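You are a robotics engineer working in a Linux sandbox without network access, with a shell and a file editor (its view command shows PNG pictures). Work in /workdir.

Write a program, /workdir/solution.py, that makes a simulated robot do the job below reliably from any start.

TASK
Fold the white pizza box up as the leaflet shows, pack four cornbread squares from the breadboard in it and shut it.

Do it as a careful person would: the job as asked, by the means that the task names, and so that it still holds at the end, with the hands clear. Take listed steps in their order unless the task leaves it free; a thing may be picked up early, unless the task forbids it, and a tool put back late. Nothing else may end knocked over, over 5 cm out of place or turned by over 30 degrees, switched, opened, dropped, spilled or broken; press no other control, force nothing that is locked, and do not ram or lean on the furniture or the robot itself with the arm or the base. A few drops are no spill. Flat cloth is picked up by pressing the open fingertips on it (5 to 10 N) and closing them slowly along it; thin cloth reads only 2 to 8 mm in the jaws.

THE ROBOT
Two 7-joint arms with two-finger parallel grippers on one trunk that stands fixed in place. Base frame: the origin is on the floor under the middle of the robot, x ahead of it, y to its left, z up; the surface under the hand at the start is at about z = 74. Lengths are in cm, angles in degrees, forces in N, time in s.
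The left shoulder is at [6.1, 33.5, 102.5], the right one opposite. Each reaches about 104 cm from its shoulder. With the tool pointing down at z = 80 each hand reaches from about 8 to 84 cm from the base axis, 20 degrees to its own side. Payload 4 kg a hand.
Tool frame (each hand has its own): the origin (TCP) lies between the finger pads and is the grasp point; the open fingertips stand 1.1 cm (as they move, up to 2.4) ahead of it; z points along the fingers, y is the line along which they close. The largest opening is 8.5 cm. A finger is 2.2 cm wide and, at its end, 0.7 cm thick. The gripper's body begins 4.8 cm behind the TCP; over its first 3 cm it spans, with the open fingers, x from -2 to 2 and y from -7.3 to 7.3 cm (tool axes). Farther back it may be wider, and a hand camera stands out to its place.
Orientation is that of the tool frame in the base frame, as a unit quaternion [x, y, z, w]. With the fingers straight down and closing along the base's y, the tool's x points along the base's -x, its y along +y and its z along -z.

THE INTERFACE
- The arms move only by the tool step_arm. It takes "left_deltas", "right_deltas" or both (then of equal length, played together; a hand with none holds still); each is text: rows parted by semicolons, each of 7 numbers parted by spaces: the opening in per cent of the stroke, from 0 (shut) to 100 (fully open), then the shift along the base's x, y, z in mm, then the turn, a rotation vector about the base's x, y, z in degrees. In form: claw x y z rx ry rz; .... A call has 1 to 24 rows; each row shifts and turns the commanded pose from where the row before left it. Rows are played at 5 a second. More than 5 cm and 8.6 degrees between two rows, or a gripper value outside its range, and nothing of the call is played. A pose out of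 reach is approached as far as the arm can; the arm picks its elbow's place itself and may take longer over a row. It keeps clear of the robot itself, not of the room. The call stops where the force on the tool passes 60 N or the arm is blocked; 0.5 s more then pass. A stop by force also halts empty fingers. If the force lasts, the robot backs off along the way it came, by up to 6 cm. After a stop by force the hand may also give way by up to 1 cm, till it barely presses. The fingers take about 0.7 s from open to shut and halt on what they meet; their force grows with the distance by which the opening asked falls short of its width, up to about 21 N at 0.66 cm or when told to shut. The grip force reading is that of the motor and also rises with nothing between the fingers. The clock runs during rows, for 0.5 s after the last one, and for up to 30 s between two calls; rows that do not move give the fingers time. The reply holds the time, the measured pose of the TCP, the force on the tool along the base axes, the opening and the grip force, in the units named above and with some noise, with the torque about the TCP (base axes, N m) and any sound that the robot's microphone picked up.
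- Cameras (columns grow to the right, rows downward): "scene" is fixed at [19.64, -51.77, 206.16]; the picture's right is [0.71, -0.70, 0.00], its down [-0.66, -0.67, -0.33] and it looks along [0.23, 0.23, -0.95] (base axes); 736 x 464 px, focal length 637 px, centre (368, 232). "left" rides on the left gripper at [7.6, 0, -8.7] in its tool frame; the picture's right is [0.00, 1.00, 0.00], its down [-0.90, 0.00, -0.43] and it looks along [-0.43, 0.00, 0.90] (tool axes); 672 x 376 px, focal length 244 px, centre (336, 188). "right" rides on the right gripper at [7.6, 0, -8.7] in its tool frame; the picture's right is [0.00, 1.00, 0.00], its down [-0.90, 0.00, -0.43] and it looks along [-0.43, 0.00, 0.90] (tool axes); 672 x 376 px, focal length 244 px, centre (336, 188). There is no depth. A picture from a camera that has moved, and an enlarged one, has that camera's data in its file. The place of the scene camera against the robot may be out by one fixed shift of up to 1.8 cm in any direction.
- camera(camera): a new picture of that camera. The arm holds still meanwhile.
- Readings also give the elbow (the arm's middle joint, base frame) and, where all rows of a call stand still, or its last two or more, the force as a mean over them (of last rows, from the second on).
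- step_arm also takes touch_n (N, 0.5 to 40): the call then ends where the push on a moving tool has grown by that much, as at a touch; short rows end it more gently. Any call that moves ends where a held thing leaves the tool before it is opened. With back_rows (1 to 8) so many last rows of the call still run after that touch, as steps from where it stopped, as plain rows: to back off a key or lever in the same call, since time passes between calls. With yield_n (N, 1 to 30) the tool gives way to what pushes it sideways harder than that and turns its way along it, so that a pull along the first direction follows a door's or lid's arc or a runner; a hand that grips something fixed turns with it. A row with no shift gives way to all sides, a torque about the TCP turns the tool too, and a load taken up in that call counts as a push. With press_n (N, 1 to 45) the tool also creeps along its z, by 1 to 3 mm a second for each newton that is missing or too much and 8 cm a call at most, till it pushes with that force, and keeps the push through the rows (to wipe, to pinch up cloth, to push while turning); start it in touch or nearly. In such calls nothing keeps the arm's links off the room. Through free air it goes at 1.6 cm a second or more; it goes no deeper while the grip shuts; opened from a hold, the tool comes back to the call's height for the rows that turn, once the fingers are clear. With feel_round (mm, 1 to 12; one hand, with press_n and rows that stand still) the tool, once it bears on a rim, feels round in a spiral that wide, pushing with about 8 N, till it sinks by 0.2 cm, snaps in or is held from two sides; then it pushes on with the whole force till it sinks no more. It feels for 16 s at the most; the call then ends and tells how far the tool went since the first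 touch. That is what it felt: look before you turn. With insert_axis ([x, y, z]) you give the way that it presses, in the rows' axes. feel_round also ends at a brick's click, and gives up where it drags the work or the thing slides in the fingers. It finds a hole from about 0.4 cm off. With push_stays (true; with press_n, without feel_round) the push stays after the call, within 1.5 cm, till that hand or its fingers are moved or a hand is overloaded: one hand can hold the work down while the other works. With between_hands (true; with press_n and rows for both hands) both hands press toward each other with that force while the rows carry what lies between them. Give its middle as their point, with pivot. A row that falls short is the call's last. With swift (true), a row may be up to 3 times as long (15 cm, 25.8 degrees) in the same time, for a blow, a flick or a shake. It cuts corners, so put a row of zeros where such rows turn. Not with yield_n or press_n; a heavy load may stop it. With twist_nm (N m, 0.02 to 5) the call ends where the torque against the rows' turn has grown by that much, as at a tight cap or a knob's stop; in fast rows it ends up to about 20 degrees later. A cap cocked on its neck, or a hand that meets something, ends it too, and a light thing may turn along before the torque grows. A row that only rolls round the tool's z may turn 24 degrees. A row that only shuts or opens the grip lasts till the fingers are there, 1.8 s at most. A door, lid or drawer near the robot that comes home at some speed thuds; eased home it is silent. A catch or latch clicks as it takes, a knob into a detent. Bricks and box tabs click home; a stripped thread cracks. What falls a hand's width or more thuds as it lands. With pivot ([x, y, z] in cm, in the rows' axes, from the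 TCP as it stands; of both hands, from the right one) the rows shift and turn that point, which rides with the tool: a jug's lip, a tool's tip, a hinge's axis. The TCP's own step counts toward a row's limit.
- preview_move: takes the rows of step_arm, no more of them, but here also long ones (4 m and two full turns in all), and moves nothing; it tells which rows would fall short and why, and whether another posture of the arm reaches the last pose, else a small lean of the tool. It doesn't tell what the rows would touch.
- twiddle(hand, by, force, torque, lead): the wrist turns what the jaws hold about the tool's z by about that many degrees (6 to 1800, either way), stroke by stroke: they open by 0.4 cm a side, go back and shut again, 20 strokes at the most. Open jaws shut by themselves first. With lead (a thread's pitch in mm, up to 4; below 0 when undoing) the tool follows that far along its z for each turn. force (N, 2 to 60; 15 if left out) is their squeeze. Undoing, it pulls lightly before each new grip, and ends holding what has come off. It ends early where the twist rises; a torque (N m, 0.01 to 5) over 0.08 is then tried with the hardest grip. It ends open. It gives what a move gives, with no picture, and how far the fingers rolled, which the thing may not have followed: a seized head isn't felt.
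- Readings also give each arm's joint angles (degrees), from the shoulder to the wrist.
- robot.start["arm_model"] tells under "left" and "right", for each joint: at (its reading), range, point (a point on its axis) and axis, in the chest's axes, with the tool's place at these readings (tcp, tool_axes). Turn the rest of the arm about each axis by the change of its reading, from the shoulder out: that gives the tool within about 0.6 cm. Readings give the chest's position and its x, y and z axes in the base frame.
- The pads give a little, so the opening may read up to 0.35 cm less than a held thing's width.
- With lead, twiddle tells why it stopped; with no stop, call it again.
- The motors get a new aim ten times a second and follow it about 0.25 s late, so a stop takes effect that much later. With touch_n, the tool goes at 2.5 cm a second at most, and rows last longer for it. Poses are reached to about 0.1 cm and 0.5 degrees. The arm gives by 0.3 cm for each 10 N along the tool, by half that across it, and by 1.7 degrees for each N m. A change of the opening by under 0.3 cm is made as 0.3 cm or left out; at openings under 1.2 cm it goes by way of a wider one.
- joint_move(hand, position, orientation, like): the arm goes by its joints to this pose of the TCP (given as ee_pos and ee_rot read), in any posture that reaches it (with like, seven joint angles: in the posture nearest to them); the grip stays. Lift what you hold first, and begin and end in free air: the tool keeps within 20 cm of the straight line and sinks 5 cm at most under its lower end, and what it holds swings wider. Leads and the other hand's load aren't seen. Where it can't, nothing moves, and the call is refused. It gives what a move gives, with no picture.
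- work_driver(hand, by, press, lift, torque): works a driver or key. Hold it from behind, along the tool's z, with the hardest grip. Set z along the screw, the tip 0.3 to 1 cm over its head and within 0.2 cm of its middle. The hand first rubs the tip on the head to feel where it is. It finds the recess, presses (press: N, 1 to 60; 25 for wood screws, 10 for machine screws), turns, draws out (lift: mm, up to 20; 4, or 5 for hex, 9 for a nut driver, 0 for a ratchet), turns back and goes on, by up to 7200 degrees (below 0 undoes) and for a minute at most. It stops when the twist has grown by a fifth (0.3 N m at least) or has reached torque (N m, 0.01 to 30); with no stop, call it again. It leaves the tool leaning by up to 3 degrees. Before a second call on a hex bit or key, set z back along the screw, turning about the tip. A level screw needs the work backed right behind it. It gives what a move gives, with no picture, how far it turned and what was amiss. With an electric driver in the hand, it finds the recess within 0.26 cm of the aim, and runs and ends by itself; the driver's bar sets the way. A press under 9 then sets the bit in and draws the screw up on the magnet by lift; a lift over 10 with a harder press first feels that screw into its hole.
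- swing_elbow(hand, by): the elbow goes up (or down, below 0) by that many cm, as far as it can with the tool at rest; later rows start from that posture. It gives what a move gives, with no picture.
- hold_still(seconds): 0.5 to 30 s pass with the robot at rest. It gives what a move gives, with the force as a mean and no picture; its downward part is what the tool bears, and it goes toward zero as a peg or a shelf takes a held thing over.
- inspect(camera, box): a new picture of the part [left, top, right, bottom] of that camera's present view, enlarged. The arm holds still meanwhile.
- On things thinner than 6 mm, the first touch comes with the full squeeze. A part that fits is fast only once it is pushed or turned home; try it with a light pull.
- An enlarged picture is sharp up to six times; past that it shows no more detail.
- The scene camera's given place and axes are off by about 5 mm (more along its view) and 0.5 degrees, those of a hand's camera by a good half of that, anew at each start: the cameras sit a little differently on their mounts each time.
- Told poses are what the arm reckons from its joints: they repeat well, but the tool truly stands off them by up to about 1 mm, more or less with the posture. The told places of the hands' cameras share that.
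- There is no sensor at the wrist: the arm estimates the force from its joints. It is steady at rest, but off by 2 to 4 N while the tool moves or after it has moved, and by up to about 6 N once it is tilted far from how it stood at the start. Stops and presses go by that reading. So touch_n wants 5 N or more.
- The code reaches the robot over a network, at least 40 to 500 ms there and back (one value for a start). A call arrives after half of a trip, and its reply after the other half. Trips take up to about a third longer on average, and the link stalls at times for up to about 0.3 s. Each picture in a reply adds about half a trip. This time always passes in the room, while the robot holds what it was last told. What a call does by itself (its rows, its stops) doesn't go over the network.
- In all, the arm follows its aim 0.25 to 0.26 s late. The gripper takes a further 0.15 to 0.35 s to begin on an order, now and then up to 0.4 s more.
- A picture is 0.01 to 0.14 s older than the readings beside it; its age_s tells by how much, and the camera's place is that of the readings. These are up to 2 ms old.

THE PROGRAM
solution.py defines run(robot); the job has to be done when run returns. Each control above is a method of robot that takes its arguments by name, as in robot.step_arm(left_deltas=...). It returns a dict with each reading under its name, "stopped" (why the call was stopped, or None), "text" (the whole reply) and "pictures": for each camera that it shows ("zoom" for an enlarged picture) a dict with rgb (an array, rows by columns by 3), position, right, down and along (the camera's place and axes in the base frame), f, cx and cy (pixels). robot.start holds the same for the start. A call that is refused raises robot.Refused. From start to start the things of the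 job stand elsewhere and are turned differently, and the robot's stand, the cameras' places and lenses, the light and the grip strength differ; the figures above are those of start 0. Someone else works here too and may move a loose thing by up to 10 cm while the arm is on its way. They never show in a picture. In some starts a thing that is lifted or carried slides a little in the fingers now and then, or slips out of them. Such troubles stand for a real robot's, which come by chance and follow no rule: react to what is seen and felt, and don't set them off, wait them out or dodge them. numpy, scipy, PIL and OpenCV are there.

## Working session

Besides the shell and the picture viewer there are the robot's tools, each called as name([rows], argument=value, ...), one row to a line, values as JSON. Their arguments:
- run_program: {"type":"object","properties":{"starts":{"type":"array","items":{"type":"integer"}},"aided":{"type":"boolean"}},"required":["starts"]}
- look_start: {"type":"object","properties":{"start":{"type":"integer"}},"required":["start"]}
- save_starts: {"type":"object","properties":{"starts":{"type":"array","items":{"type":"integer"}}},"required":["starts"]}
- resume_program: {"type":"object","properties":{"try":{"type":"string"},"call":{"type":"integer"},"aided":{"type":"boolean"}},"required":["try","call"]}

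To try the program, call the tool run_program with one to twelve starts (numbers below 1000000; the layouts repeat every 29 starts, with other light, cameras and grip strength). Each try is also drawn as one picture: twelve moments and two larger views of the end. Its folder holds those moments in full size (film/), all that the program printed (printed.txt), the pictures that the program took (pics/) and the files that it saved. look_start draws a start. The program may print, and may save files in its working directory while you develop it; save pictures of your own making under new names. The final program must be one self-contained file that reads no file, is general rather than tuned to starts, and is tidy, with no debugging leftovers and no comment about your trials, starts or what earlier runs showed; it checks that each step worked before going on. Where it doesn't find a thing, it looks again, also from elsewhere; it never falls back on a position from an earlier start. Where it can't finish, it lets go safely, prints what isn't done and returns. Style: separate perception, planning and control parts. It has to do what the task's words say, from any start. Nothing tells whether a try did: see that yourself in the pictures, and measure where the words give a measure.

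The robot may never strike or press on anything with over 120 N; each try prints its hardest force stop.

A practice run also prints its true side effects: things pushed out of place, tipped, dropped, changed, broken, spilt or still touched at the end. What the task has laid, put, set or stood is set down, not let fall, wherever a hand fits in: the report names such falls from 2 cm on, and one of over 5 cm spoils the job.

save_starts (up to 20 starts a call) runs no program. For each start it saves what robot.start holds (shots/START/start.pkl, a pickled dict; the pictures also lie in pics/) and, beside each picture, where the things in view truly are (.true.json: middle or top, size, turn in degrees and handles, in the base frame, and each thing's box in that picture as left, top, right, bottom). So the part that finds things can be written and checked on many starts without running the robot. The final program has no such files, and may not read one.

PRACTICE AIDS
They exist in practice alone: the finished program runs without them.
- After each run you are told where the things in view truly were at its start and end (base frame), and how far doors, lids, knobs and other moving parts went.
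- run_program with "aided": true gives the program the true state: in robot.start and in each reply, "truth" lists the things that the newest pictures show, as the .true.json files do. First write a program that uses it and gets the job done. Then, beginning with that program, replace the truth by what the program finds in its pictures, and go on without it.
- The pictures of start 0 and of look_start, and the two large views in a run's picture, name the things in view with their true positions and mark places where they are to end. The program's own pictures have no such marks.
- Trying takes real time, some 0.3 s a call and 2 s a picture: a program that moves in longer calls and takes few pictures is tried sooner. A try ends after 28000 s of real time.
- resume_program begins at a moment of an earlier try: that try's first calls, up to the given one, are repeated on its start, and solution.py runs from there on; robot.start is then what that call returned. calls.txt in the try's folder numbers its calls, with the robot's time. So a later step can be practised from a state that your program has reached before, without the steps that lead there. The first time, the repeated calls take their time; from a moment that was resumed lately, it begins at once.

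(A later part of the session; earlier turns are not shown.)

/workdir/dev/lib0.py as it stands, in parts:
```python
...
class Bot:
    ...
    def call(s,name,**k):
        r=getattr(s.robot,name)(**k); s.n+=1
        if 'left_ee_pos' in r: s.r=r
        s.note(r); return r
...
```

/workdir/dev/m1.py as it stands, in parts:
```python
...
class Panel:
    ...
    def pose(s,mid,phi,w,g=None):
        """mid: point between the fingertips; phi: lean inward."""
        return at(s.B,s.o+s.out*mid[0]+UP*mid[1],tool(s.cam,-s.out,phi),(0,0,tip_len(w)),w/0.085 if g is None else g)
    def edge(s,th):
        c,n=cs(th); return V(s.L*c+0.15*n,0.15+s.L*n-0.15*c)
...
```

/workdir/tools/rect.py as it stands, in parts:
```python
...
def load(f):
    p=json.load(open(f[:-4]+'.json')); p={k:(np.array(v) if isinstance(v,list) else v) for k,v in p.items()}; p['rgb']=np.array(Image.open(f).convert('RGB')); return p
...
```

View /workdir/runs/017_start1/pics/004_zoom.png

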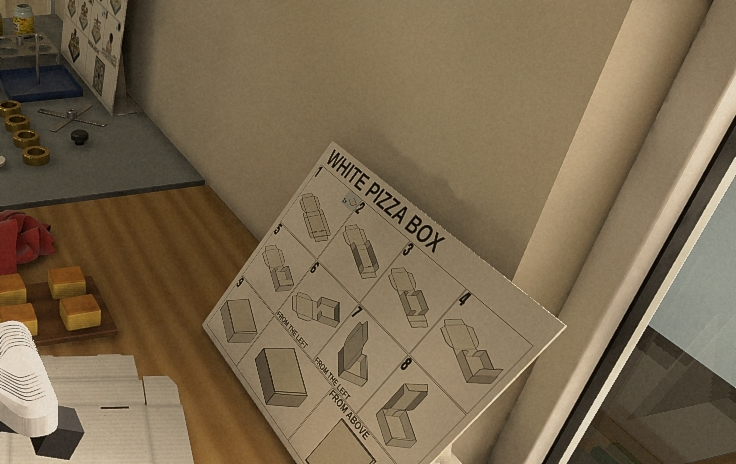

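```bash
cd /workdir
mkdir -p src && cat > src/a_geom.py <<'E'
import itertools

import cv2
import numpy as np
from scipy.optimize import least_squares
from scipy.spatial.transform import Rotation

# ======================================================================================
# Geometry: lengths in cm, angles in degrees
# ======================================================================================
EX, EY, UP = np.eye(3)
TABLE_Z = 74.0


def vec(*values):
    return np.array(values, float)


def unit(v):
    return np.asarray(v, float) / np.linalg.norm(v)


def wrap(angle):
    return (angle + 180) % 360 - 180


def azimuth(v):
    return np.degrees(np.arctan2(v[1], v[0]))


def cos_sin(angle):
    return np.cos(np.radians(angle)), np.sin(np.radians(angle))


def heading(angle):
    return vec(*cos_sin(angle), 0)


def turn(axis, angle):
    return Rotation.from_rotvec(unit(axis) * np.radians(angle)).as_matrix()


def rotation_vector(R):
    return np.degrees(Rotation.from_matrix(R).as_rotvec())


def axes(z, x):
    """The orientation whose z is the given one and whose x is as near as can be to x."""
    z = unit(z)
    x = unit(x - z * (x @ z))
    return np.column_stack([x, np.cross(z, x), z])


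# ======================================================================================
# The box: rigid panels on creases, described as the flat blank lies
# (origin under the middle of the base, x along the front wall, y toward the lid)
# ======================================================================================
CARD = 0.3
SIDE_X, BASE_Y, EAR_Y, WALL = 8.65, 9.16, 8.82, 4.95
LID_Y, WING_X, FLAP_Y, TUCK = 14.05, 8.17, 31.38, 4.23


def both_sides(half):
    return half + [(-x, y) for x, y in reversed(half)]


def make_panels():
    """name: (parent, middle of its crease, direction away from the crease, outline)"""
    panels = {
        "base": (None, None, None, both_sides([(SIDE_X, -BASE_Y), (SIDE_X, BASE_Y)])),
        "front": ("base", (0, -BASE_Y), -EY, both_sides([(8.8, -14.08), (8.8, -BASE_Y)])),
        "top": ("front", (0, -14.08), -EY, both_sides([(8.45, -14.72), (8.45, -14.08)])),
        "inner": ("top", (0, -14.72), -EY, both_sides([(8.15, -19.3), (8.45, -14.72)])),
        "back": ("base", (0, BASE_Y), EY, both_sides([(8.7, BASE_Y), (8.7, LID_Y)])),
        "lid": ("back", (0, LID_Y), EY, both_sides([(8.3, LID_Y), (8.3, FLAP_Y)])),
        "flap": ("lid", (0, FLAP_Y), EY, both_sides([(7.8, FLAP_Y), (6.6, 35.6)])),
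    }
    side = [(SIDE_X, -8.85), (13.6, -8.85), (13.6, 8.85), (SIDE_X, 8.85)]
    ear = [(9.0, EAR_Y), (13.45, EAR_Y), (13.45, 12.7), (12.5, 14.6), (9.0, 14.6)]
    wing = [(WING_X, 14.9), (9.2, 15.15), (10.2, 16.05), (11.2, 17.25), (12.4, 19.5),
            (12.4, 29.4), (WING_X, 31.0)]
    for sx in (1, -1):
        panels["side", sx] = ("base", (sx * SIDE_X, 0), sx * EX, [(sx * x, y) for x, y in side])
        panels["wing", sx] = ("lid", (sx * WING_X, 24), sx * EX, [(sx * x, y) for x, y in wing])
        for sy in (1, -1):
            panels["ear", sx, sy] = (("side", sx), (sx * 11.2, sy * EAR_Y), sy * EY,
                                     [(sx * x, sy * y) for x, y in ear])
    return panels


PANELS = make_panels()


class Box:
    """Where the box lies on the table and how far each crease is folded."""

    def __init__(self, x, y, yaw, folds=None):
        self.centre, self.yaw, self.folds = vec(x, y, TABLE_Z), yaw, dict(folds or {})
        self.R = turn(UP, yaw)

    def folded(self, folds):
        return Box(*self.centre[:2], self.yaw, {**self.folds, **folds})

    def moved(self, x, y, yaw):
        return Box(x, y, yaw, self.folds)

    def point(self, x, y, z=0.0):
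        return self.centre + self.R @ vec(x, y, z)

    def frame(self, panel):
        """(R, t) that takes the flat blank's coordinates on this panel into the room."""
        parent, crease, out, _ = PANELS[panel]
        if parent is None:
            return self.R, self.centre
        R, t = self.frame(parent)
        fold, pivot = turn(np.cross(out, UP), self.folds.get(panel, 0.0)), vec(*crease, CARD / 2)
        return R @ fold, t + R @ (pivot - fold @ pivot)


E
cat > src/c_plan.py <<'E'
# ======================================================================================
# Planning: hand poses are (position of the TCP, orientation, opening in cm)
# ======================================================================================
HANDS = ("left", "right")
SHOULDER = {"left": vec(6.1, 33.5, 102.5), "right": vec(6.1, -33.5, 102.5)}
WRIST = 31.0                 # from the TCP back to the wrist joint
REACH = (26.0, 72.5)         # from shoulder to wrist
STROKE, PAD = 8.5, 0.6
HAND_BALLS = np.array([      # x, y, z, radius in the tool frame
    (0, 0, -1, 1.8), (0, 2.4, -3.5, 2.0), (0, -2.4, -3.5, 2.0), (0, 4.3, -6, 2.3), (0, -4.3, -6, 2.3),
    (0, 0, -7, 3.3), (0, 0, -11, 4.2), (-3.6, 0, -10.2, 2.3), (8, 0, -10, 2.4), (6.5, 2.6, -14.5, 3.0),
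    (6.5, -2.6, -14.5, 3.0), (0, 0, -17, 4.8), (0, 0, -24, 5.0), (0, 0, -31, 6.0)])


def tip_length(opening):
    """How far the fingertips stand ahead of the TCP."""
    return np.interp(opening, [0, 2, 3.5, 5.1, 6.5, 7.5, 8.5], [2.4, 2.38, 2.27, 2.05, 1.75, 1.45, 1.1])


def leaning(x, toward=None, angle=0.0):
    """Fingers down with the camera toward x; the hand then leans by angle."""
    R = axes(-UP, x)
    return turn(np.cross(UP, toward), angle) @ R if angle else R


def tips_at(point, R, opening=0.0, x=0.0, y=0.0):
    """The pose that puts the place (x, y) of the plane of the fingertips on the point."""
    return point - R @ vec(x, y, tip_length(opening)), R, opening


def raised(pose, by):
    return pose[0] + by * UP, pose[1], pose[2]


def opened(pose, opening):
    return pose[0], pose[1], opening


def swing_and_twist(R):
    axis = np.cross(-UP, R[:, 2])
    size = np.linalg.norm(axis)
    swing = axis / size * np.arctan2(size, -R[2, 2]) if size > 1e-6 else np.zeros(3)
    return swing, azimuth(Rotation.from_rotvec(-swing).as_matrix() @ R[:, 0])


def wrist_offset(hand, pose):
    return pose[0] - WRIST * pose[1][:, 2] - SHOULDER[hand]


def wrist_roll(hand, pose):
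    """About the angle of the last joint: 0 with the camera away from the shoulder."""
    return wrap(swing_and_twist(pose[1])[1] - azimuth(wrist_offset(hand, pose)))


def reach_margin(hand, poses):
    spans = [np.linalg.norm(wrist_offset(hand, pose)) for pose in poses]
    return min(min(spans) - REACH[0], REACH[1] - max(spans))


def balls(pose):
    return pose[0] + HAND_BALLS[:, :3] @ pose[1].T


def hand_gap(one, other):
    distances = np.linalg.norm(balls(one)[:, None] - balls(other), axis=2)
    return (distances - HAND_BALLS[:, 3] - HAND_BALLS[:, 3:]).min()


def route(hand, start, roll, goal, height):
    """Up to the height, across with the wrist kept in range, and down to the goal."""
    ends = [raised(pose, max(0, height - pose[0][2])) for pose in (start, goal)]
    (swing0, twist0), (swing1, twist1) = (swing_and_twist(pose[1]) for pose in ends)
    wrist0, wrist1 = (wrist_offset(hand, pose) for pose in ends)
    twist0 = azimuth(wrist0) + roll + wrap(wrist_roll(hand, ends[0]) - roll)
    twist1 = azimuth(wrist1) + wrist_roll(hand, ends[1])
    swept = abs(twist1 - twist0) + np.degrees(np.linalg.norm(swing1 - swing0))
    count = int(np.ceil(max(np.linalg.norm(ends[1][0] - ends[0][0]) / 4.2, swept / 8, 1)))
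    path = [ends[0]]
    for u in np.linspace(0, 1, count + 1)[1:]:
        R = Rotation.from_rotvec(swing0 + u * (swing1 - swing0)).as_matrix()
        R = R @ axes(-UP, heading(twist0 + u * (twist1 - twist0)))
        wrist = wrist0 + u * (wrist1 - wrist0)
        least = min(34.0, (1 - u) * np.hypot(*wrist0[:2]) + u * np.hypot(*wrist1[:2]))
        wrist[:2] *= max(1.0, least / np.hypot(*wrist[:2]))
        position = SHOULDER[hand] + wrist + WRIST * R[:, 2]
        position[2] = (1 - u) * ends[0][0][2] + u * ends[1][0][2]
        path.append((position, R, goal[2]))
    return path + [goal]


def rest_pose(hand):
    return vec(38, 22 if hand == "left" else -50, 100), leaning(EX), 0.0


def holding_pose(box, x, y, toward, angle):
    """Shut fingertips on the flat card at (x, y), the hand leaning with its camera on top."""
    return tips_at(box.point(x, y, CARD), leaning(-toward, toward, angle), x=-0.9)


class Crease:
    """A crease that lies flat on the table, seen in section: u runs outward, z upward."""

    def __init__(self, box, panel, length, along=0.0, flip=1):
        _, middle, out, _ = PANELS[panel]
        self.out = box.R @ out
        self.axis = flip * np.cross(UP, self.out)
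        self.origin = box.point(*middle) + along * np.cross(UP, self.out)
        self.length = length

    def tips(self, u, z, lean=0.0, opening=0.0, inward=0.0):
        """Fingertips at (u, z), the hand leaning outward; inward picks a place across the tips."""
        R = leaning(self.axis, self.out, lean)
        return tips_at(self.origin + u * self.out + z * UP, R, opening,
                       y=-inward * np.sign(R[:, 1] @ self.out))

    def push(self, u, z, lean=0.0):
        """The inner edge of the shut fingertips at (u, z)."""
        return self.tips(u, z, lean, inward=PAD)

    def grip(self, angle, radius, opening):
        """Fingers on both faces of the panel when it stands at the angle."""
        c, s = cos_sin(angle)
        return self.tips(radius * c, CARD / 2 + radius * s, 90 - angle, opening)

    def lift(self, top, preload):
        """The path of a finger that raises the panel by friction on its free edge."""
        path = []
        for angle in np.arange(0, top + 1, 3):
            c, s = cos_sin(angle)
            path.append(self.push(self.length * c - np.interp(angle, [30, 65], [1, 0.5]) * preload,
                                  0.1 + self.length * s))
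        return path


def nearer_flip(hand, make):
    """Of the two ways round for the hand, the one that rolls the wrist less."""
    return min((make(1), make(-1)), key=lambda pose: abs(wrist_roll(hand, pose)))


def lift_options(box, panel, length, places, far_x):
    """Ways for the right hand to lift a flat panel while the left holds the blank, best first."""
    _, middle, out, _ = PANELS[panel]
    across = np.cross(UP, out)
    options = []
    for along, flip in itertools.product(places, (1, -1)):
        crease = Crease(box, panel, length, along, flip)
        work = [crease.push(length + 1, 0), crease.push(length + 1, 6), crease.push(1, length),
                crease.grip(80, 6, 0)]
        if max(abs(wrist_roll("right", pose)) for pose in work) > 150:
            continue
        room = min(reach_margin("right", work), far_x - (balls(work[0])[:, 0] + HAND_BALLS[:, 3]).max())
        for back, aside, swing, angle in itertools.product((7, 9.5), (-2, 0, 2), range(-60, 61, 15), (30, 38, 46)):
            spot = vec(*middle, 0) - back * out + (along + aside) * across
            toward = heading(azimuth(SHOULDER["left"] - box.point(*spot)) + swing)
            hold = holding_pose(box, *spot[:2], toward, angle)
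            margin = min(room, reach_margin("left", [hold, raised(hold, 10)]))
            if margin > 0:
                gap = min(hand_gap(hold, pose) for pose in work[:3])
                cost = 0.25 * abs(aside) + 0.05 * angle + 0.1 * abs(along) + 0.01 * abs(wrist_roll("right", work[0]))
                options.append((min(margin, 3) + min(gap, 7) - cost, gap, margin, crease, hold))
    return sorted(options, key=lambda option: -option[0])


E
cat > dev/t_plan.py <<'E'
import json,glob,time
exec(open('/workdir/src/a_geom.py').read()+open('/workdir/src/c_plan.py').read())
for n in range(29):
    d={}
    for x in glob.glob(f'/workdir/shots/{n}/pics/*.true.json'):
        for t in json.load(open(x))['things']: d.setdefault(t['name'],t)
    b=d['white pizza box']; B=Box(*b['centre'][:2],b['yaw']); s=''
    t0=time.time()
    for sx in (1,-1):
        o=lift_options(B,('side',sx),WALL,(-5,0,5),80)
        if o:
            sc,gap,m,c,h=o[0]; s+=' | %+d sc %.1f gap %.1f m %.1f tilt %d roll %d'%(sx,sc,gap,m,np.degrees(np.arccos(-h[1][2,2]))+.5,wrist_roll('right',c.push(5,0)))
    print(n,b['centre'][:2],b['yaw']%360,s,'%.1fs'%(time.time()-t0))
E
python3 dev/t_plan.py
```

```text
0 [63.2, -27.6] 161.0  | +1 sc 1.3 gap 2.4 m 3.3 tilt 46 roll -122 0.2s
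1 [60.8, -18.3] 166.0  | +1 sc 2.6 gap 3.7 m 5.7 tilt 46 roll -128 0.3s
2 [59.9, -22.7] 194.0  | +1 sc 4.1 gap 4.7 m 4.4 tilt 46 roll -86 | -1 sc 1.4 gap 5.0 m 0.1 tilt 46 roll 87 0.3s
3 [61.1, -10.9] 79.0  | +1 sc 4.1 gap 4.8 m 2.5 tilt 46 roll -43 | -1 sc 5.5 gap 5.0 m 10.2 tilt 46 roll -20 0.3s
4 [52.9, -38.7] 95.0  | +1 sc 1.6 gap 2.0 m 3.0 tilt 46 roll -6 | -1 sc 5.5 gap 5.0 m 6.2 tilt 46 roll 26 0.2s
5 [57.1, -29.4] 57.0  | +1 sc 4.4 gap 4.7 m 4.8 tilt 46 roll -48 | -1 sc 5.3 gap 4.8 m 6.0 tilt 46 roll -22 0.2s
6 [64.3, -20.0] 73.0  | +1 sc 4.1 gap 4.8 m 6.0 tilt 46 roll -43 | -1 sc 5.5 gap 4.9 m 7.9 tilt 46 roll -16 0.2s
7 [63.8, -25.8] 51.0  | +1 sc 3.7 gap 5.2 m 4.1 tilt 46 roll 121 | -1 sc 5.0 gap 5.2 m 6.1 tilt 46 roll -35 0.3s
8 [59.3, -11.8] 160.0  | +1 sc 2.1 gap 3.3 m 10.5 tilt 46 roll -143 | -1 sc 2.8 gap 5.0 m 1.8 tilt 46 roll -120 0.3s
9 [63.5, -16.7] 140.0  | +1 sc 0.6 gap 0.6 m 3.7 tilt 46 roll 20 | -1 sc 3.0 gap 5.0 m 2.1 tilt 46 roll -133 0.2s
10 [55.1, -26.9] 165.0  | +1 sc 3.0 gap 4.0 m 3.6 tilt 46 roll -121 | -1 sc 5.0 gap 5.0 m 3.0 tilt 46 roll 72 0.4s
11 [67.9, -14.2] 155.0  | +1 sc 0.6 gap 2.3 m 2.5 tilt 46 roll -142 0.3s
12 [66.0, -15.7] 177.0  | +1 sc 3.0 gap 4.0 m 3.9 tilt 46 roll -115 0.2s
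13 [52.2, -25.3] 166.0  | +1 sc 3.0 gap 4.0 m 6.6 tilt 46 roll -123 | -1 sc 5.0 gap 5.0 m 6.0 tilt 46 roll 71 0.3s
14 [64.4, -17.7] 113.0  | +1 sc 3.7 gap 3.6 m 3.4 tilt 46 roll -5 | -1 sc 5.0 gap 5.0 m 4.3 tilt 46 roll 22 0.2s
15 [60.5, -30.0] 147.0  | +1 sc -0.4 gap 0.9 m 2.9 tilt 46 roll -137 | -1 sc 4.1 gap 5.0 m 3.5 tilt 46 roll -115 0.3s
16 [51.3, -27.5] 197.0  | +1 sc 4.4 gap 5.0 m 5.1 tilt 46 roll -76 | -1 sc 4.9 gap 5.0 m 5.2 tilt 46 roll -82 0.4s
17 [60.9, -28.3] 164.0  | +1 sc 2.0 gap 3.0 m 4.5 tilt 46 roll -118 0.3s
18 [63.9, -18.5] 202.0  | +1 sc 4.2 gap 4.8 m 4.5 tilt 46 roll -80 0.3s
19 [57.2, -20.4] 105.0  | +1 sc 3.7 gap 3.7 m 6.7 tilt 46 roll -14 | -1 sc 5.6 gap 5.0 m 8.7 tilt 46 roll 15 0.2s
20 [64.0, -26.1] 180.0  | +1 sc 3.0 gap 3.8 m 4.5 tilt 46 roll -99 0.2s
21 [60.5, -21.9] 114.0  | +1 sc 3.5 gap 3.3 m 3.2 tilt 46 roll -2 | -1 sc 5.5 gap 5.0 m 3.3 tilt 46 roll 25 0.2s
22 [68.2, -9.1] 157.0  | +1 sc 1.3 gap 0.6 m 3.5 tilt 38 roll 35 0.3s
23 [68.1, -28.4] 168.0  | +1 sc 0.3 gap 2.7 m 2.1 tilt 46 roll -116 0.2s
24 [70.0, -28.9] 146.0  | +1 sc -3.3 gap -3.1 m 4.2 tilt 46 roll 42 0.2s
25 [61.6, -26.9] 142.0  | +1 sc -1.1 gap -1.0 m 4.2 tilt 46 roll 32 | -1 sc 4.0 gap 5.0 m 3.5 tilt 46 roll -122 0.3s
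26 [61.5, -17.1] 119.0  | +1 sc 3.3 gap 3.1 m 5.6 tilt 46 roll -1 | -1 sc 5.0 gap 5.0 m 5.6 tilt 46 roll 27 0.2s
27 [66.6, -25.8] 181.0  | +1 sc 2.9 gap 3.8 m 2.9 tilt 46 roll -98 0.2s
28 [61.2, -29.1] 34.0  | +1 sc 3.9 gap 5.3 m 3.0 tilt 46 roll 109 | -1 sc 4.6 gap 4.9 m 5.2 tilt 46 roll -51 0.3s
```

```bash
cd /workdir && python3 - <<'E'
s=open('src/c_plan.py').read()
a=s.index('def lift_options')
s=s[:a]+'''def lift_options(box, panel, length, places, far_x):
    """Ways for the right hand to lift a flat panel while the left holds the blank, best first."""
    _, middle, out, _ = PANELS[panel]
    across = np.cross(UP, out)
    options = []
    for along, flip in itertools.product(places, (1, -1)):
        crease = Crease(box, panel, length, along, flip)
        work = [crease.push(length + 1, 0), crease.push(length + 1, 5), crease.push(length / 2, length)]
        if max(abs(wrist_roll("right", pose)) for pose in work) > 155:
            continue
        parts = balls(work[0])
        room = min(reach_margin("right", work),
                   far_x - (parts[:, 0] + HAND_BALLS[:, 3] - 0.25 * (parts[:, 2] - TABLE_Z)).max())
        for back, aside, swing, angle in itertools.product((7, 9, 11), (-3, 0, 3), range(-60, 61, 10), (30, 38, 46)):
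            spot = vec(*middle, 0) - back * out + (along + aside) * across
            toward = heading(azimuth(SHOULDER["left"] - box.point(*spot)) + swing)
            hold = holding_pose(box, *spot[:2], toward, angle)
            margin = min(room, reach_margin("left", [hold, raised(hold, 8)]))
            if margin > 0:
                gap = min(hand_gap(hold, pose) for pose in work)
                cost = 0.3 * abs(aside) + 0.04 * angle + 0.05 * abs(along) + 0.2 * back
                options.append((min(margin, 2) + min(gap, 5) - cost, gap, margin, crease, hold, (along, back, aside)))
    return sorted(options, key=lambda option: -option[0])


'''
open('src/c_plan.py','w').write(s)
E
cat > dev/t_plan.py <<'E'
import json,glob,time
exec(open('/workdir/src/a_geom.py').read()+open('/workdir/src/c_plan.py').read())
EDGE={0:19,1:24,2:19,3:29,4:19,5:19,7:29,8:19,9:24,12:19,15:19,17:24,18:29,19:19,20:24,21:24,22:29,23:24,24:29,25:19,26:29,27:29}
for n in range(29):
    d={}
    for x in glob.glob(f'/workdir/shots/{n}/pics/*.true.json'):
        for t in json.load(open(x))['things']: d.setdefault(t['name'],t)
    b=d['white pizza box']; B=Box(*b['centre'][:2],b['yaw']); s=''
    t0=time.time()
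    for sx in (1,-1):
        o=lift_options(B,('side',sx),WALL,(-7,-3.5,0,3.5,7),EDGE.get(n,19)+59)
        if o:
            sc,gap,m,c,h,k=o[0]; s+=' | %+d gap %.1f m %.1f t%d r%d %s'%(sx,gap,m,np.degrees(np.arccos(-h[1][2,2]))+.5,wrist_roll('right',c.push(5,0)),k)
    print(n,s)
E
python3 dev/t_plan.py
```

```text
0  | +1 gap 5.7 m 2.1 t46 r-126 (-3.5, 11, -3)
1  | +1 gap 5.4 m 3.6 t46 r-128 (0, 11, 0) | -1 gap 5.2 m 2.7 t46 r68 (-3.5, 9, 0)
2  | +1 gap 4.9 m 3.1 t46 r-86 (0, 9, 0) | -1 gap 5.0 m 0.7 t46 r86 (7, 9, 0)
3  | +1 gap 5.0 m 2.8 t46 r136 (0, 9, 0) | -1 gap 6.0 m 10.1 t46 r-20 (0, 9, 0)
4  | +1 gap 4.7 m 1.9 t46 r-6 (0, 11, 3) | -1 gap 6.0 m 2.9 t46 r26 (0, 9, 0)
5  | +1 gap 5.0 m 3.9 t46 r131 (0, 9, 0) | -1 gap 5.8 m 4.1 t46 r-22 (0, 9, 0)
6  | +1 gap 5.5 m 3.1 t38 r139 (0, 11, 0) | -1 gap 4.8 m 9.7 t30 r-16 (0, 11, 0)
7  | +1 gap 4.8 m 3.7 t30 r122 (3.5, 11, 0) | -1 gap 4.8 m 4.1 t30 r-35 (0, 11, 0)
8  | +1 gap 4.9 m 6.1 t46 r-138 (7, 11, 0) | -1 gap 4.8 m 2.6 t30 r60 (-7, 11, 0)
9  | +1 gap 4.2 m 2.4 t46 r18 (-7, 11, 3) | -1 gap 5.2 m 2.4 t46 r43 (0, 9, 0)
10  | +1 gap 4.9 m 5.3 t46 r-121 (0, 11, 0) | -1 gap 4.8 m 3.9 t30 r72 (0, 11, 0)
11  | +1 gap 5.0 m 1.9 t46 r-144 (-3.5, 11, -3)
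12  | +1 gap 5.0 m 5.5 t46 r-115 (0, 11, 0)
13  | +1 gap 5.0 m 3.3 t38 r-123 (0, 11, 0) | -1 gap 4.8 m 6.7 t30 r71 (0, 11, 0)
14  | +1 gap 4.7 m 2.7 t46 r-6 (3.5, 11, 0) | -1 gap 4.8 m 4.2 t30 r21 (-3.5, 11, 0)
15  | +1 gap 3.6 m 2.6 t46 r-134 (3.5, 11, -3) | -1 gap 5.3 m 2.2 t46 r63 (-3.5, 9, 0)
16  | +1 gap 5.3 m 4.9 t46 r-76 (0, 9, 0) | -1 gap 5.2 m 7.9 t46 r97 (0, 9, 0)
17  | +1 gap 4.8 m 3.7 t46 r-118 (0, 9, -3) | -1 gap 5.2 m 2.4 t46 r72 (0, 9, 0)
18  | +1 gap 4.8 m 2.2 t30 r-80 (0, 11, 0)
19  | +1 gap 5.2 m 4.6 t46 r-14 (0, 11, 0) | -1 gap 5.7 m 6.9 t46 r15 (0, 9, 0)
20  | +1 gap 4.9 m 3.9 t46 r-99 (0, 11, 0)
21  | +1 gap 5.0 m 2.1 t38 r-3 (3.5, 11, 3) | -1 gap 5.5 m 3.7 t46 r25 (0, 9, 0)
22  | +1 gap 5.1 m 3.9 t46 r-144 (0, 11, -3)
23  | +1 gap 5.1 m 2.3 t46 r-115 (-3.5, 11, -3)
24  | +1 gap -0.0 m 2.5 t46 r-137 (0, 9, -3)
25  | +1 gap 2.9 m 2.3 t38 r-147 (0, 11, -3) | -1 gap 5.2 m 3.0 t46 r-123 (-3.5, 9, 0)
26  | +1 gap 5.1 m 3.5 t38 r-1 (0, 11, 3) | -1 gap 5.5 m 6.2 t46 r25 (0, 9, 0)
27  | +1 gap 4.9 m 2.3 t46 r-98 (0, 11, 0)
28  | +1 gap 5.2 m 2.4 t46 r110 (3.5, 9, 0) | -1 gap 5.0 m 5.1 t46 r-51 (0, 9, 0)
```

```bash
cd /workdir && cat > src/d_ctrl.py <<'E'
# ======================================================================================
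# Control
# ======================================================================================
class Trouble(Exception):
    """A step did not go as it should."""


class Arms:
    """Plays paths of poses on the robot and keeps track of what it was last told."""

    def __init__(self, robot):
        self.robot, self.reading = robot, robot.start
        self.aim = {hand: self.pose(hand) for hand in HANDS}
        self.clicks = 0

    def pose(self, hand):
        return (vec(*self.reading[hand + "_ee_pos"]),
                Rotation.from_quat(self.reading[hand + "_ee_rot"]).as_matrix(),
                float(np.clip(self.reading[hand + "_grip_width"], 0, STROKE)))

    def force(self, hand):
        return vec(*self.reading[hand + "_ft_force"])

    def call(self, name, **arguments):
        reply = getattr(self.robot, name)(**arguments)
        if "left_ee_pos" in reply:
            self.reading = reply
        return reply

    @staticmethod
    def row(start, end):
        numbers = (100 * end[2] / STROKE, *(10 * (end[0] - start[0])), *rotation_vector(end[1] @ start[1].T))
        return " ".join("%.4f" % number for number in numbers)

    def rows(self, start, path):
        return "; ".join(self.row(a, b) for a, b in zip([start] + path, path))

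    def move(self, hand, path, step=3.0, **options):
        """Follows the path in rows of at most step cm; tells whether it got to its end."""
        fine, last = [], self.aim[hand]
        for pose in path:
            shift, spin = pose[0] - last[0], rotation_vector(pose[1] @ last[1].T)
            count = int(np.ceil(max(np.linalg.norm(shift) / step, np.linalg.norm(spin) / 8.3, 1) - 1e-6))
            fine += [(last[0] + u * shift, Rotation.from_rotvec(np.radians(u * spin)).as_matrix() @ last[1], pose[2])
                     for u in np.linspace(0, 1, count + 1)[1:]]
            last = pose
        for first in range(0, len(fine), 24):
            part = fine[first:first + 24]
            reply = self.call("step_arm", **{hand + "_deltas": self.rows(self.aim[hand], part)}, **options)
            self.aim[hand] = part[-1]
            self.clicks += "click" in reply["text"]
            short = "out of reach" in reply["text"]
            if reply["stopped"] or short:
                self.aim[hand] = opened(self.pose(hand), part[-1][2])
                if short or "touch_n" not in options:
                    raise Trouble("the %s hand was stopped (%s)" % (hand, reply["stopped"] or "out of reach"))
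                return False
        return True

    def grip(self, hand, opening):
        self.move(hand, [opened(self.aim[hand], opening)])

    def route(self, hand, goal, height=87.0):
        roll = self.reading[hand + "_joint angles"][6] * (-1 if hand == "left" else 1)
        return route(hand, self.aim[hand], roll, goal, height)

    def travel(self, hand, goal, height=87.0):
        self.move(hand, self.route(hand, goal, height), step=4.6)

    def rest(self, hand):
        self.travel(hand, rest_pose(hand))


E
cat > dev/dbg.py <<'E'
N=[0]; TR={}
_call=Arms.call
def _extra(r): return [l[:230] for l in r['text'].split('\n') if l.strip() and not l.startswith(('left_','right_','chest','time_s')) and 'joints allow' not in l]
def _note(r):
    TR.clear(); sq=[]
    for t in r.get('truth') or []:
        n=t['name'].replace('white pizza box','').strip() or 'box'
        if n=='cornbread square': sq.append(t)
        else: TR[n]=t
    TR['sq']=sq
def _dcall(s,name,**k):
    r=_call(s,name,**k); N[0]+=1
    if name!='preview_move': _note(r)
    if name=='step_arm':
        e=_extra(r)
        if e: print('   #%d'%N[0],*e)
    return r
Arms.call=_dcall
def angles():
    b=TR.get('box')
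    return ('(%s %s %s %s t%s) '%(*b['centre'],b['yaw'],b['tilt']) if b else '')+' '.join(''.join(w[0] for w in n.split())+'=%.1f'%t['now'] for n,t in sorted(TR.items()) if 'now' in t and abs(t['now'])>0.35)
def log(a,tag,*hs):
    print('#%d %s t=%.0f'%(N[0],tag,a.reading['time_s']),*['%s e=%s F=%s w=%.2f'%(h[0],np.round(a.pose(h)[0]-a.aim[h][0],1).tolist(),np.round(a.force(h)).astype(int).tolist(),a.pose(h)[2]) for h in hs],'|',angles())
def see():
    t=TR['box']; ya=t['yaw']; es=[]
    for n,off in (('right side',-90),('left side',90),('back wall',0),('front wall',180)):
        if n in TR: es.append(wrap(azimuth(TR[n]['axis'])-off-ya))
    return Box(t['centre'][0],t['centre'][1],ya+np.mean(es+[0]))
def proj(p,X):
    d=np.asarray(X)-p['position']; z=d@p['along']
    return np.stack([p['cx']+p['f']*(d@p['right'])/z,p['cy']+p['f']*(d@p['down'])/z],-1)
def watch(a,B,ys=(-15,33)):
    p=a.call('camera',camera='scene')['pictures']['scene']
    uv=proj(p,np.array([B.point(x,y,0) for x in (-11,11) for y in ys]))
    lo=np.clip(uv.min(0),0,[735,463]); hi=np.clip(uv.max(0),0,[735,463])
    a.call('inspect',camera='scene',box=[int(v) for v in (*lo,*hi)]); print('   seen',len(TR)-1,[n for n in TR if 'now' not in TR[n]])
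def start(robot):
    a=Arms(robot); _note(robot.start)
    for h in HANDS:
        if a.aim[h][2]<0.25: a.aim[h]=opened(a.aim[h],0)
    return a
E
cat > dev/j1.py <<'E'
def press(a,hand,hold,depth=1.2):
    a.travel(hand,raised(hold,2.5)); a.move(hand,[raised(hold,0.6)],step=2); a.move(hand,[raised(hold,-depth)]*2,step=0.4)
def unpress(a,hand,hold):
    a.move(hand,[raised(hold,0.5)],step=0.5); a.move(hand,[raised(hold,8)])
def edge_lift(a,hand,c,top,preload=1.6):
    L=c.length
    a.travel(hand,c.push(L+1,2.5)); a.move(hand,[c.push(L+1,0.6)],step=2)
    a.move(hand,[c.push(L+1,-0.25),c.push(L-preload,-0.25)],step=0.25); log(a,'edge',hand)
    a.move(hand,c.lift(top,preload)); log(a,'lifted',hand)
    a.move(hand,[c.push(L*0.8,L*1.0),c.push(L+1,L*0.9),c.push(L+1,L+2)],step=1); log(a,'released')
def raise_side(a,B,sx,places,far_x):
    o=lift_options(B,('side',sx),WALL,places,far_x)[0]; print(o[1:3],o[5]); c,hold=o[3:5]
    press(a,'left',hold); edge_lift(a,'right',c,78); unpress(a,'left',hold); a.rest('left')
def wall_crease(hand,B,sx,along,angles):
    cs=[Crease(B,('side',sx),WALL,along,f) for f in (1,-1)]
    return min(cs,key=lambda c:max(abs(wrist_roll(hand,c.grip(t,2,0))) for t in angles))
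def take_wall(a,hand,c,r=1.8):
    a.travel(hand,c.tips(1.6,7,0,6.5)); a.move(hand,[c.tips(1.6,r-0.5,0,6.5)],step=1.5)
    a.move(hand,[c.tips(u,r-0.5,0,w) for u,w in zip(np.linspace(1.6,0,9),np.linspace(6.5,0,9))]+[c.tips(0,r-.5,0,0)]*2); log(a,'pinched',hand)
    a.grip(hand,1.3); a.move(hand,[c.grip(90,r,1.3)]); a.grip(hand,0); log(a,'regrip',hand)
def carry(a,hand,A,Z):
    p,R,g=a.aim[hand]; lp=A.R.T@(p-A.centre); lR=A.R.T@R
    n=int(np.ceil(max(np.linalg.norm(Z.centre-A.centre)/1.5,abs(wrap(Z.yaw-A.yaw))/4,1))); pts=[]
    for u in np.linspace(0,1,n+1)[1:]:
        K=Box(*(A.centre+(Z.centre-A.centre)*u)[:2],A.yaw+wrap(Z.yaw-A.yaw)*u); pts.append((K.point(*lp),K.R@lR,g))
    a.move(hand,pts); log(a,'carried',hand)
def overfold(a,hand,c,top,r=1.8):
    a.move(hand,[c.grip(t,r,0) for t in np.linspace(90,top,9)]+[c.grip(top,r,0)]); log(a,'over',hand)
    a.move(hand,[c.grip(t,r,0) for t in np.linspace(top,85,9)]); a.grip(hand,2.5); a.move(hand,[c.grip(85,8,2.5)],step=1.5); log(a,'free')
def ear_pose(B,sx,sy,angle,z,opening,flip,wall=90,r=3.6):
    R,t=B.folded({('side',sx):wall,('ear',sx,sy):angle}).frame(('ear',sx,sy))
    return tips_at(R@vec(sx*(SIDE_X+z),sy*(EAR_Y+r),CARD/2)+t,R@axes(-sx*EX,flip*EY),opening)
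def fold_ear(a,hand,B,sx,sy,top=142):
    flip=min((1,-1),key=lambda f:abs(wrist_roll(hand,ear_pose(B,sx,sy,top/2,3,0,f))))
    E=lambda angle,z,w,wall=90: ear_pose(B,sx,sy,angle,z,w,flip,wall)
    a.travel(hand,E(0,7,3.5,84)); a.move(hand,[E(0,2.7,3.5,84)],step=1.5); a.grip(hand,0); log(a,'ear grip',hand)
    a.move(hand,[E(0,2.7,0)]+[E(t,2.7,0) for t in np.linspace(0,top,19)]+[E(top,2.7,0)]); log(a,'ear over',hand)
    a.move(hand,[E(t,2.7,0) for t in np.linspace(top,top-56,8)]); a.grip(hand,2.5); a.move(hand,[E(top-56,8,2.5)],step=1.5); log(a,'ear free')
def base_hold(B,hand):
    s=-1 if hand=='left' else 1
    return holding_pose(B,0,3*s,B.R@EY*s,35)
E
cat > dev/e10.py <<'E'
def run(robot):
    a=start(robot); B=see(); edge=24
    a.rest('left'); a.rest('right'); watch(a,B)
    raise_side(a,B,1,(-3.5,0,3.5),edge+59); B=see()
    W=Box(edge+21,-20,180)
    c=wall_crease('right',W,1,0,(90,138)); flip=np.sign(c.axis@np.cross(UP,c.out))
    take_wall(a,'right',Crease(B,('side',1),WALL,0,flip)); carry(a,'right',B,W); overfold(a,'right',c,138)
    B=see(); raise_side(a,B,-1,(0,),edge+59); B=see()
    c=wall_crease('right',B,-1,4,(90,138)); take_wall(a,'right',c); overfold(a,'right',c,138)
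    a.rest('right'); watch(a,B); B=see()
    for h,o,sy in (('right','left',1),('left','right',-1)):
        hold=base_hold(B,o); press(a,o,hold,0.7); log(a,'hold',o)
        for sx in (1,-1): fold_ear(a,h,B,sx,sy)
        a.rest(h); unpress(a,o,hold); a.rest(o); watch(a,B); B=see()
E
./mk src/a_geom.py src/c_plan.py src/d_ctrl.py dev/dbg.py dev/j1.py dev/e10.py
```

```text
(no output)
```

run_program(starts=[1], aided=true)

```text
start 1: the program crashed; ended at 194 s after 89 calls; force stops 0; side effects: pizza is still touched; picture: runs/018_start1/film.png
truly, at the start (base frame, cm): white pizza box middle [60.8, -18.3, 74.1], turned 166.0 degrees; cornbread square middle [68.2, 7.6, 76.5], turned 90.0 degrees; white pizza box inside top [60.7, -18.4, 74.3], turned 166.0 degrees; cornbread square middle [59.3, 15.9, 76.5], turned 91.0 degrees; cornbread square middle [59.0, 7.9, 76.5], turned 87.0 degrees; cornbread square middle [68.5, 15.6, 76.5], turned 85.0 degrees; white pizza box right side middle [50.0, -15.6, 74.1], turned to 0.0 degrees (shut 90.0, open 0.0); white pizza box right back ear middle [47.2, -26.8, 74.1], turned to 0.0 degrees (shut 90.0, open 0.0); white pizza box back wall middle [57.9, -29.5, 74.1], turned to -0.0 degrees (shut 90.0, open 0.0); white pizza box right front ear middle [52.9, -4.2, 74.1], turned to -0.0 degrees (shut 90.0, open 0.0); white pizza box front wall middle [63.6, -7.0, 74.1], turned to -0.0 degrees (shut 90.0, open 0.0); white pizza box right lid wing middle [45.3, -38.2, 74.1], turned to 0.0 degrees (shut 90.0, open 0.0); napkin middle [60.7, 32.2, 75.8], its own corners [[64.8, 34.4, 74.1], [70.3, 28.4, 74.1], [62.2, 23.3, 74.1], [49.6, 41.0, 74.1]], 29% lying open; white pizza box wall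 top middle [64.3, -4.3, 74.1], turned to -0.0 degrees (shut 90.0, open 0.0); white pizza box left side middle [71.5, -21.0, 74.1], turned to 0.0 degrees (shut 90.0, open 0.0); white pizza box lid middle [55.2, -40.3, 74.1], turned to 0.0 degrees (shut 90.0, open 0.0)
truly, at the end (base frame, cm): white pizza box middle [60.9, -18.5, 74.1], turned 166.0 degrees; cornbread square middle [68.2, 7.6, 76.5], turned 90.0 degrees; white pizza box inside top [60.8, -18.6, 74.3], turned 166.0 degrees; cornbread square middle [59.3, 15.9, 76.5], turned 91.0 degrees; cornbread square middle [59.0, 7.9, 76.5], turned 87.0 degrees; cornbread square middle [68.5, 15.6, 76.5], turned 85.0 degrees; white pizza box back wall middle [58.1, -29.8, 74.1], turned to 0.0 degrees (shut 90.0, open 0.0); white pizza box left side middle [71.7, -21.1, 74.2], turned to 0.0 degrees (shut 90.0, open 0.0); white pizza box right side middle [50.1, -15.8, 74.2], turned to 0.0 degrees (shut 90.0, open 0.0); white pizza box front wall middle [63.6, -7.2, 74.2], turned to 0.0 degrees (shut 90.0, open 0.0); white pizza box wall top middle [64.3, -4.5, 74.2], turned to -0.0 degrees (shut 90.0, open 0.0); white pizza box left back ear middle [68.9, -32.3, 74.2], turned to 1.1 degrees (shut 90.0, open 0.0); white pizza box right back ear middle [47.3, -27.1, 74.2], turned to 0.0 degrees (shut 90.0, open 0.0); white pizza box inner wall middle [64.9, -1.8, 74.2], turned to -0.0 degrees (shut 90.0, open 0.0); white pizza box left front ear middle [74.4, -9.7, 74.2], turned to 1.0 degrees (shut 90.0, open 0.0); white pizza box right front ear middle [52.9, -4.4, 74.2], turned to 0.0 degrees (shut 90.0, open 0.0)
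truly, parts that move: white pizza box right side turns from 90 (shut) to 0 (open) degrees: 0 at the start, 0 to 0 on the way, 0 at the end; white pizza box right back ear turns from 90 (shut) to 0 (open) degrees: 0 at the start, 0 to 0 on the way, 0 at the end; white pizza box back wall turns from 90 (shut) to 0 (open) degrees: -0 at the start, -0 to -0 on the way, 0 at the end; white pizza box right front ear turns from 90 (shut) to 0 (open) degrees: -0 at the start, -0 to -0 on the way, 0 at the end; white pizza box front wall turns from 90 (shut) to 0 (open) degrees: -0 at the start, -0 to -0 on the way, 0 at the end; white pizza box right lid wing turns from 90 (shut) to 0 (open) degrees: 0 at the start, 0 to 0 on the way, 0 at the end; white pizza box wall top turns from 90 (shut) to 0 (open) degrees: -0 at the start, -0 to -0 on the way, -0 at the end; white pizza box left side turns from 90 (shut) to 0 (open) degrees: 0 at the start, 0 to 0 on the way, 0 at the end

#48 regrip t=109 r e=[-0.1, -0.1, 0.1] F=[-3, 1, -4] w=0.00 | (60.7 -18.4 74.2 166.0 t0) lbe=1.1 lfe=1.0
#49 over t=112 r e=[-0.1, -0.0, 0.2] F=[0, 2, -4] w=0.00 | (60.7 -18.4 74.2 166.0 t0) lbe=1.1 lfe=1.0
#52 free t=117 | (60.7 -18.4 74.2 166.0 t0) lbe=1.1 lfe=1.0
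   seen 12 ['box', 'inside', 'napkin', 'breadboard', 'green t-shirt', 'sq']
#58 hold t=128 l e=[0.1, -0.1, 0.7] F=[-4, 3, 11] w=0.00 | (60.8 -18.5 74.1 166.0 t0) lbe=1.1 lfe=1.0
#61 ear grip t=134 r e=[-0.0, -0.2, 0.1] F=[1, 0, -1] w=0.00 | (60.8 -18.5 74.1 166.0 t0) lfe=1.0
#62 ear over t=139 r e=[0.1, -0.4, 0.1] F=[-1, -4, -2] w=0.00 | (60.8 -18.5 74.1 166.0 t0) lfe=1.0
#65 ear free t=144 | (60.8 -18.5 74.1 166.0 t0) lfe=1.0
#68 ear grip t=150 r e=[-0.1, -0.2, 0.1] F=[1, 0, -2] w=0.00 | (60.8 -18.5 74.1 166.0 t0) lbe=1.1 lfe=1.0
#69 ear over t=155 r e=[-0.1, -0.2, 0.1] F=[0, 3, -1] w=0.00 | (60.8 -18.5 74.1 166.0 t0) lbe=1.1 lfe=1.0
#72 ear free t=160 | (60.8 -18.5 74.1 166.0 t0) lbe=1.1 lfe=1.0
   seen 12 ['box', 'inside', 'napkin', 'breadboard', 'green t-shirt', 'sq']
#81 hold t=177 r e=[-0.0, -0.1, 0.8] F=[-6, 2, 12] w=0.00 | (60.8 -18.5 74.1 166.0 t0) lbe=1.1 lfe=1.0
#84 ear grip t=182 l e=[0.1, -0.1, -0.0] F=[0, -1, -2] w=0.00 | (60.8 -18.5 74.1 166.0 t0) lbe=1.1
#85 ear over t=187 l e=[0.3, 0.1, 0.0] F=[2, 3, -1] w=0.00 | (60.9 -18.5 74.1 166.0 t0) lbe=1.1 lfe=1.0
#88 ear free t=192 | (60.9 -18.5 74.1 166.0 t0) lbe=1.1
   #89 left hand out of reach, approached as far as the arm can: row 6 (row 6: joint 4 at its end (1 is at the shoulder); short by 0.5 cm and 3.0 degrees)
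Traceback (most recent call last):
  File "solution.py", line 451, in run
    for sx in (1,-1): fold_ear(a,h,B,sx,sy)
                      ~~~~~~~~^^^^^^^^^^^^^
  File "solution.py", line 433, in fold_ear
    a.travel(hand,E(0,7,3.5,84)); a.move(hand,[E(0,2.7,3.5,84)],step=1.5); a.grip(hand,0); log(a,'ear grip',hand)
    ~~~~~~~~^^^^^^^^^^^^^^^^^^^^
  File "solution.py", line 351, in travel
    self.move(hand, self.route(hand, goal, height), step=4.6)
    ~~~~~~~~~^^^^^^^^^^^^^^^^^^^^^^^^^^^^^^^^^^^^^^^^^^^^^^^^
  File "solution.py", line 339, in move
    raise Trouble("the %s hand was stopped (%s)" % (hand, reply["stopped"] or "out of reach"))
<run_path>.Trouble: the left hand was stopped (out of reach)
```

```bash
cd /workdir && head -14 runs/018_start1/printed.txt | cut -c1-200
```

```text
   seen 12 ['box', 'inside', 'napkin', 'breadboard', 'green t-shirt', 'sq']
(np.float64(5.359794650537452), np.float64(3.6194143611892713)) (0, 11, 0)
#12 edge t=29 r e=[-0.7, 0.3, 0.2] F=[-11, 5, 6] w=0.00 | (61.4 -18.4 74.1 166.0 t0) 
#14 lifted t=36 r e=[-0.1, 0.0, 0.0] F=[-2, 2, -3] w=0.00 | (61.6 -18.5 74.1 166.0 t0) 
#15 released t=38 | (61.6 -18.5 74.1 166.0 t0) 
#22 pinched t=56 r e=[-0.1, -0.1, 0.1] F=[0, 2, -4] w=0.00 | (61.3 -18.4 74.2 166.0 t0) 
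#25 regrip t=59 r e=[-0.1, -0.1, 0.1] F=[0, 0, -3] w=0.00 | (61.3 -18.4 74.2 166.0 t0) 
#26 carried t=62 r e=[-0.0, -0.1, 0.1] F=[0, 0, -3] w=0.00 | (61.3 -18.4 74.2 166.0 t0) 
#27 over t=64 r e=[-0.1, -0.1, 0.1] F=[2, -2, 0] w=0.00 | (61.3 -18.4 74.2 166.0 t0) 
#30 free t=70 | (61.3 -18.4 74.2 166.0 t0) 
(np.float64(5.274232165669103), np.float64(0.9288706373563116)) (0, 9, 0)
#36 edge t=84 r e=[0.1, -0.1, 0.5] F=[2, -1, 2] w=0.00 | (60.7 -18.5 74.1 166.0 t0) lbe=1.1 lfe=1.0
#38 lifted t=91 r e=[-0.1, -0.0, 0.1] F=[-2, 3, -1] w=0.00 | (60.8 -18.6 74.1 166.0 t0) lbe=1.1 lfe=1.0
#39 released t=94 | (60.8 -18.6 74.1 166.0 t0) lbe=1.1 lfe=1.0
```

```bash
cd /workdir && python3 - <<'E'
s=open('dev/j1.py').read()
a=s.index('def press('); z=s.index('def raise_side(')
s=s[:a]+'''def tip(pose): return pose[0]+pose[1][:,2]*tip_length(pose[2])
def shifted(pose,by): return pose[0]+by,pose[1],pose[2]
def press(a,hand,hold,force,bias=vec(0,0,0)):
    a.travel(hand,raised(hold,2.5)); a.move(hand,[raised(hold,0.5)],step=1)
    zero=a.force(hand); z=hold[1][:,2]; C=0.08*np.eye(3)-0.035*np.outer(z,z)
    aim=hold
    for part in (0.3,0.65,1,1):
        want=part*(force*UP-bias); got=a.force(hand)-zero if part>0.3 else 0
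        aim=shifted(aim,-C@(want-got)); a.move(hand,[aim],step=0.4)
        print('   press',np.round(a.force(hand)-zero).tolist(),np.round(tip(a.pose(hand))-tip(hold),2).tolist(),np.round(aim[0]-hold[0],2).tolist())
    log(a,'held',hand)
def unpress(a,hand):
    here=opened(a.pose(hand),0)
    a.move(hand,[raised(here,0.1),raised(here,0.6)],step=0.4); a.move(hand,[raised(here,8)])
def edge_lift(a,hand,c,top,preload=1.4):
    L=c.length
    a.travel(hand,c.push(L+1.5,2.5)); a.move(hand,[c.push(L+1.5,0.6)],step=2)
    u=L-preload; a.move(hand,[c.push(L+1.5,-0.25),c.push(u,-0.25)],step=0.25)
    for _ in range(3):
        log(a,'edge',hand); bent=(tip(a.pose(hand))-tip(a.aim[hand]))@c.out
        if bent>preload-0.15: break
        u-=preload-bent+0.1; a.move(hand,[c.push(u,-0.25)],step=0.25)
    c.origin=c.origin+(u+bent-L)*c.out; print('   shift %.2f bent %.2f'%(u+bent-L,bent))
    pts=c.lift(top,bent)
    a.move(hand,pts[:9]); log(a,'lifting',hand); a.move(hand,pts[9:]); log(a,'lifted',hand)
    a.move(hand,[c.push(L*0.8,L*1.0),c.push(L+1,L*0.9),c.push(L+1,L+2)],step=1); log(a,'released')
'''+s[z:]
s=s.replace("press(a,'left',hold); edge_lift(a,'right',c,78); unpress(a,'left',hold); a.rest('left')","press(a,'left',hold,32,7*c.out); edge_lift(a,'right',c,78); unpress(a,'left'); a.rest('left')\n    assert TR['right side' if sx>0 else 'left side']['now']>20")
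open('dev/j1.py','w').write(s)
s=open('dev/e10.py').read()
s=s.replace("press(a,o,hold,0.7); log(a,'hold',o)","press(a,o,hold,12)").replace("unpress(a,o,hold)","unpress(a,o)")
open('dev/e10.py','w').write(s)
E
./mk src/a_geom.py src/c_plan.py src/d_ctrl.py dev/dbg.py dev/j1.py dev/e10.py
```

```text
(no output)
```

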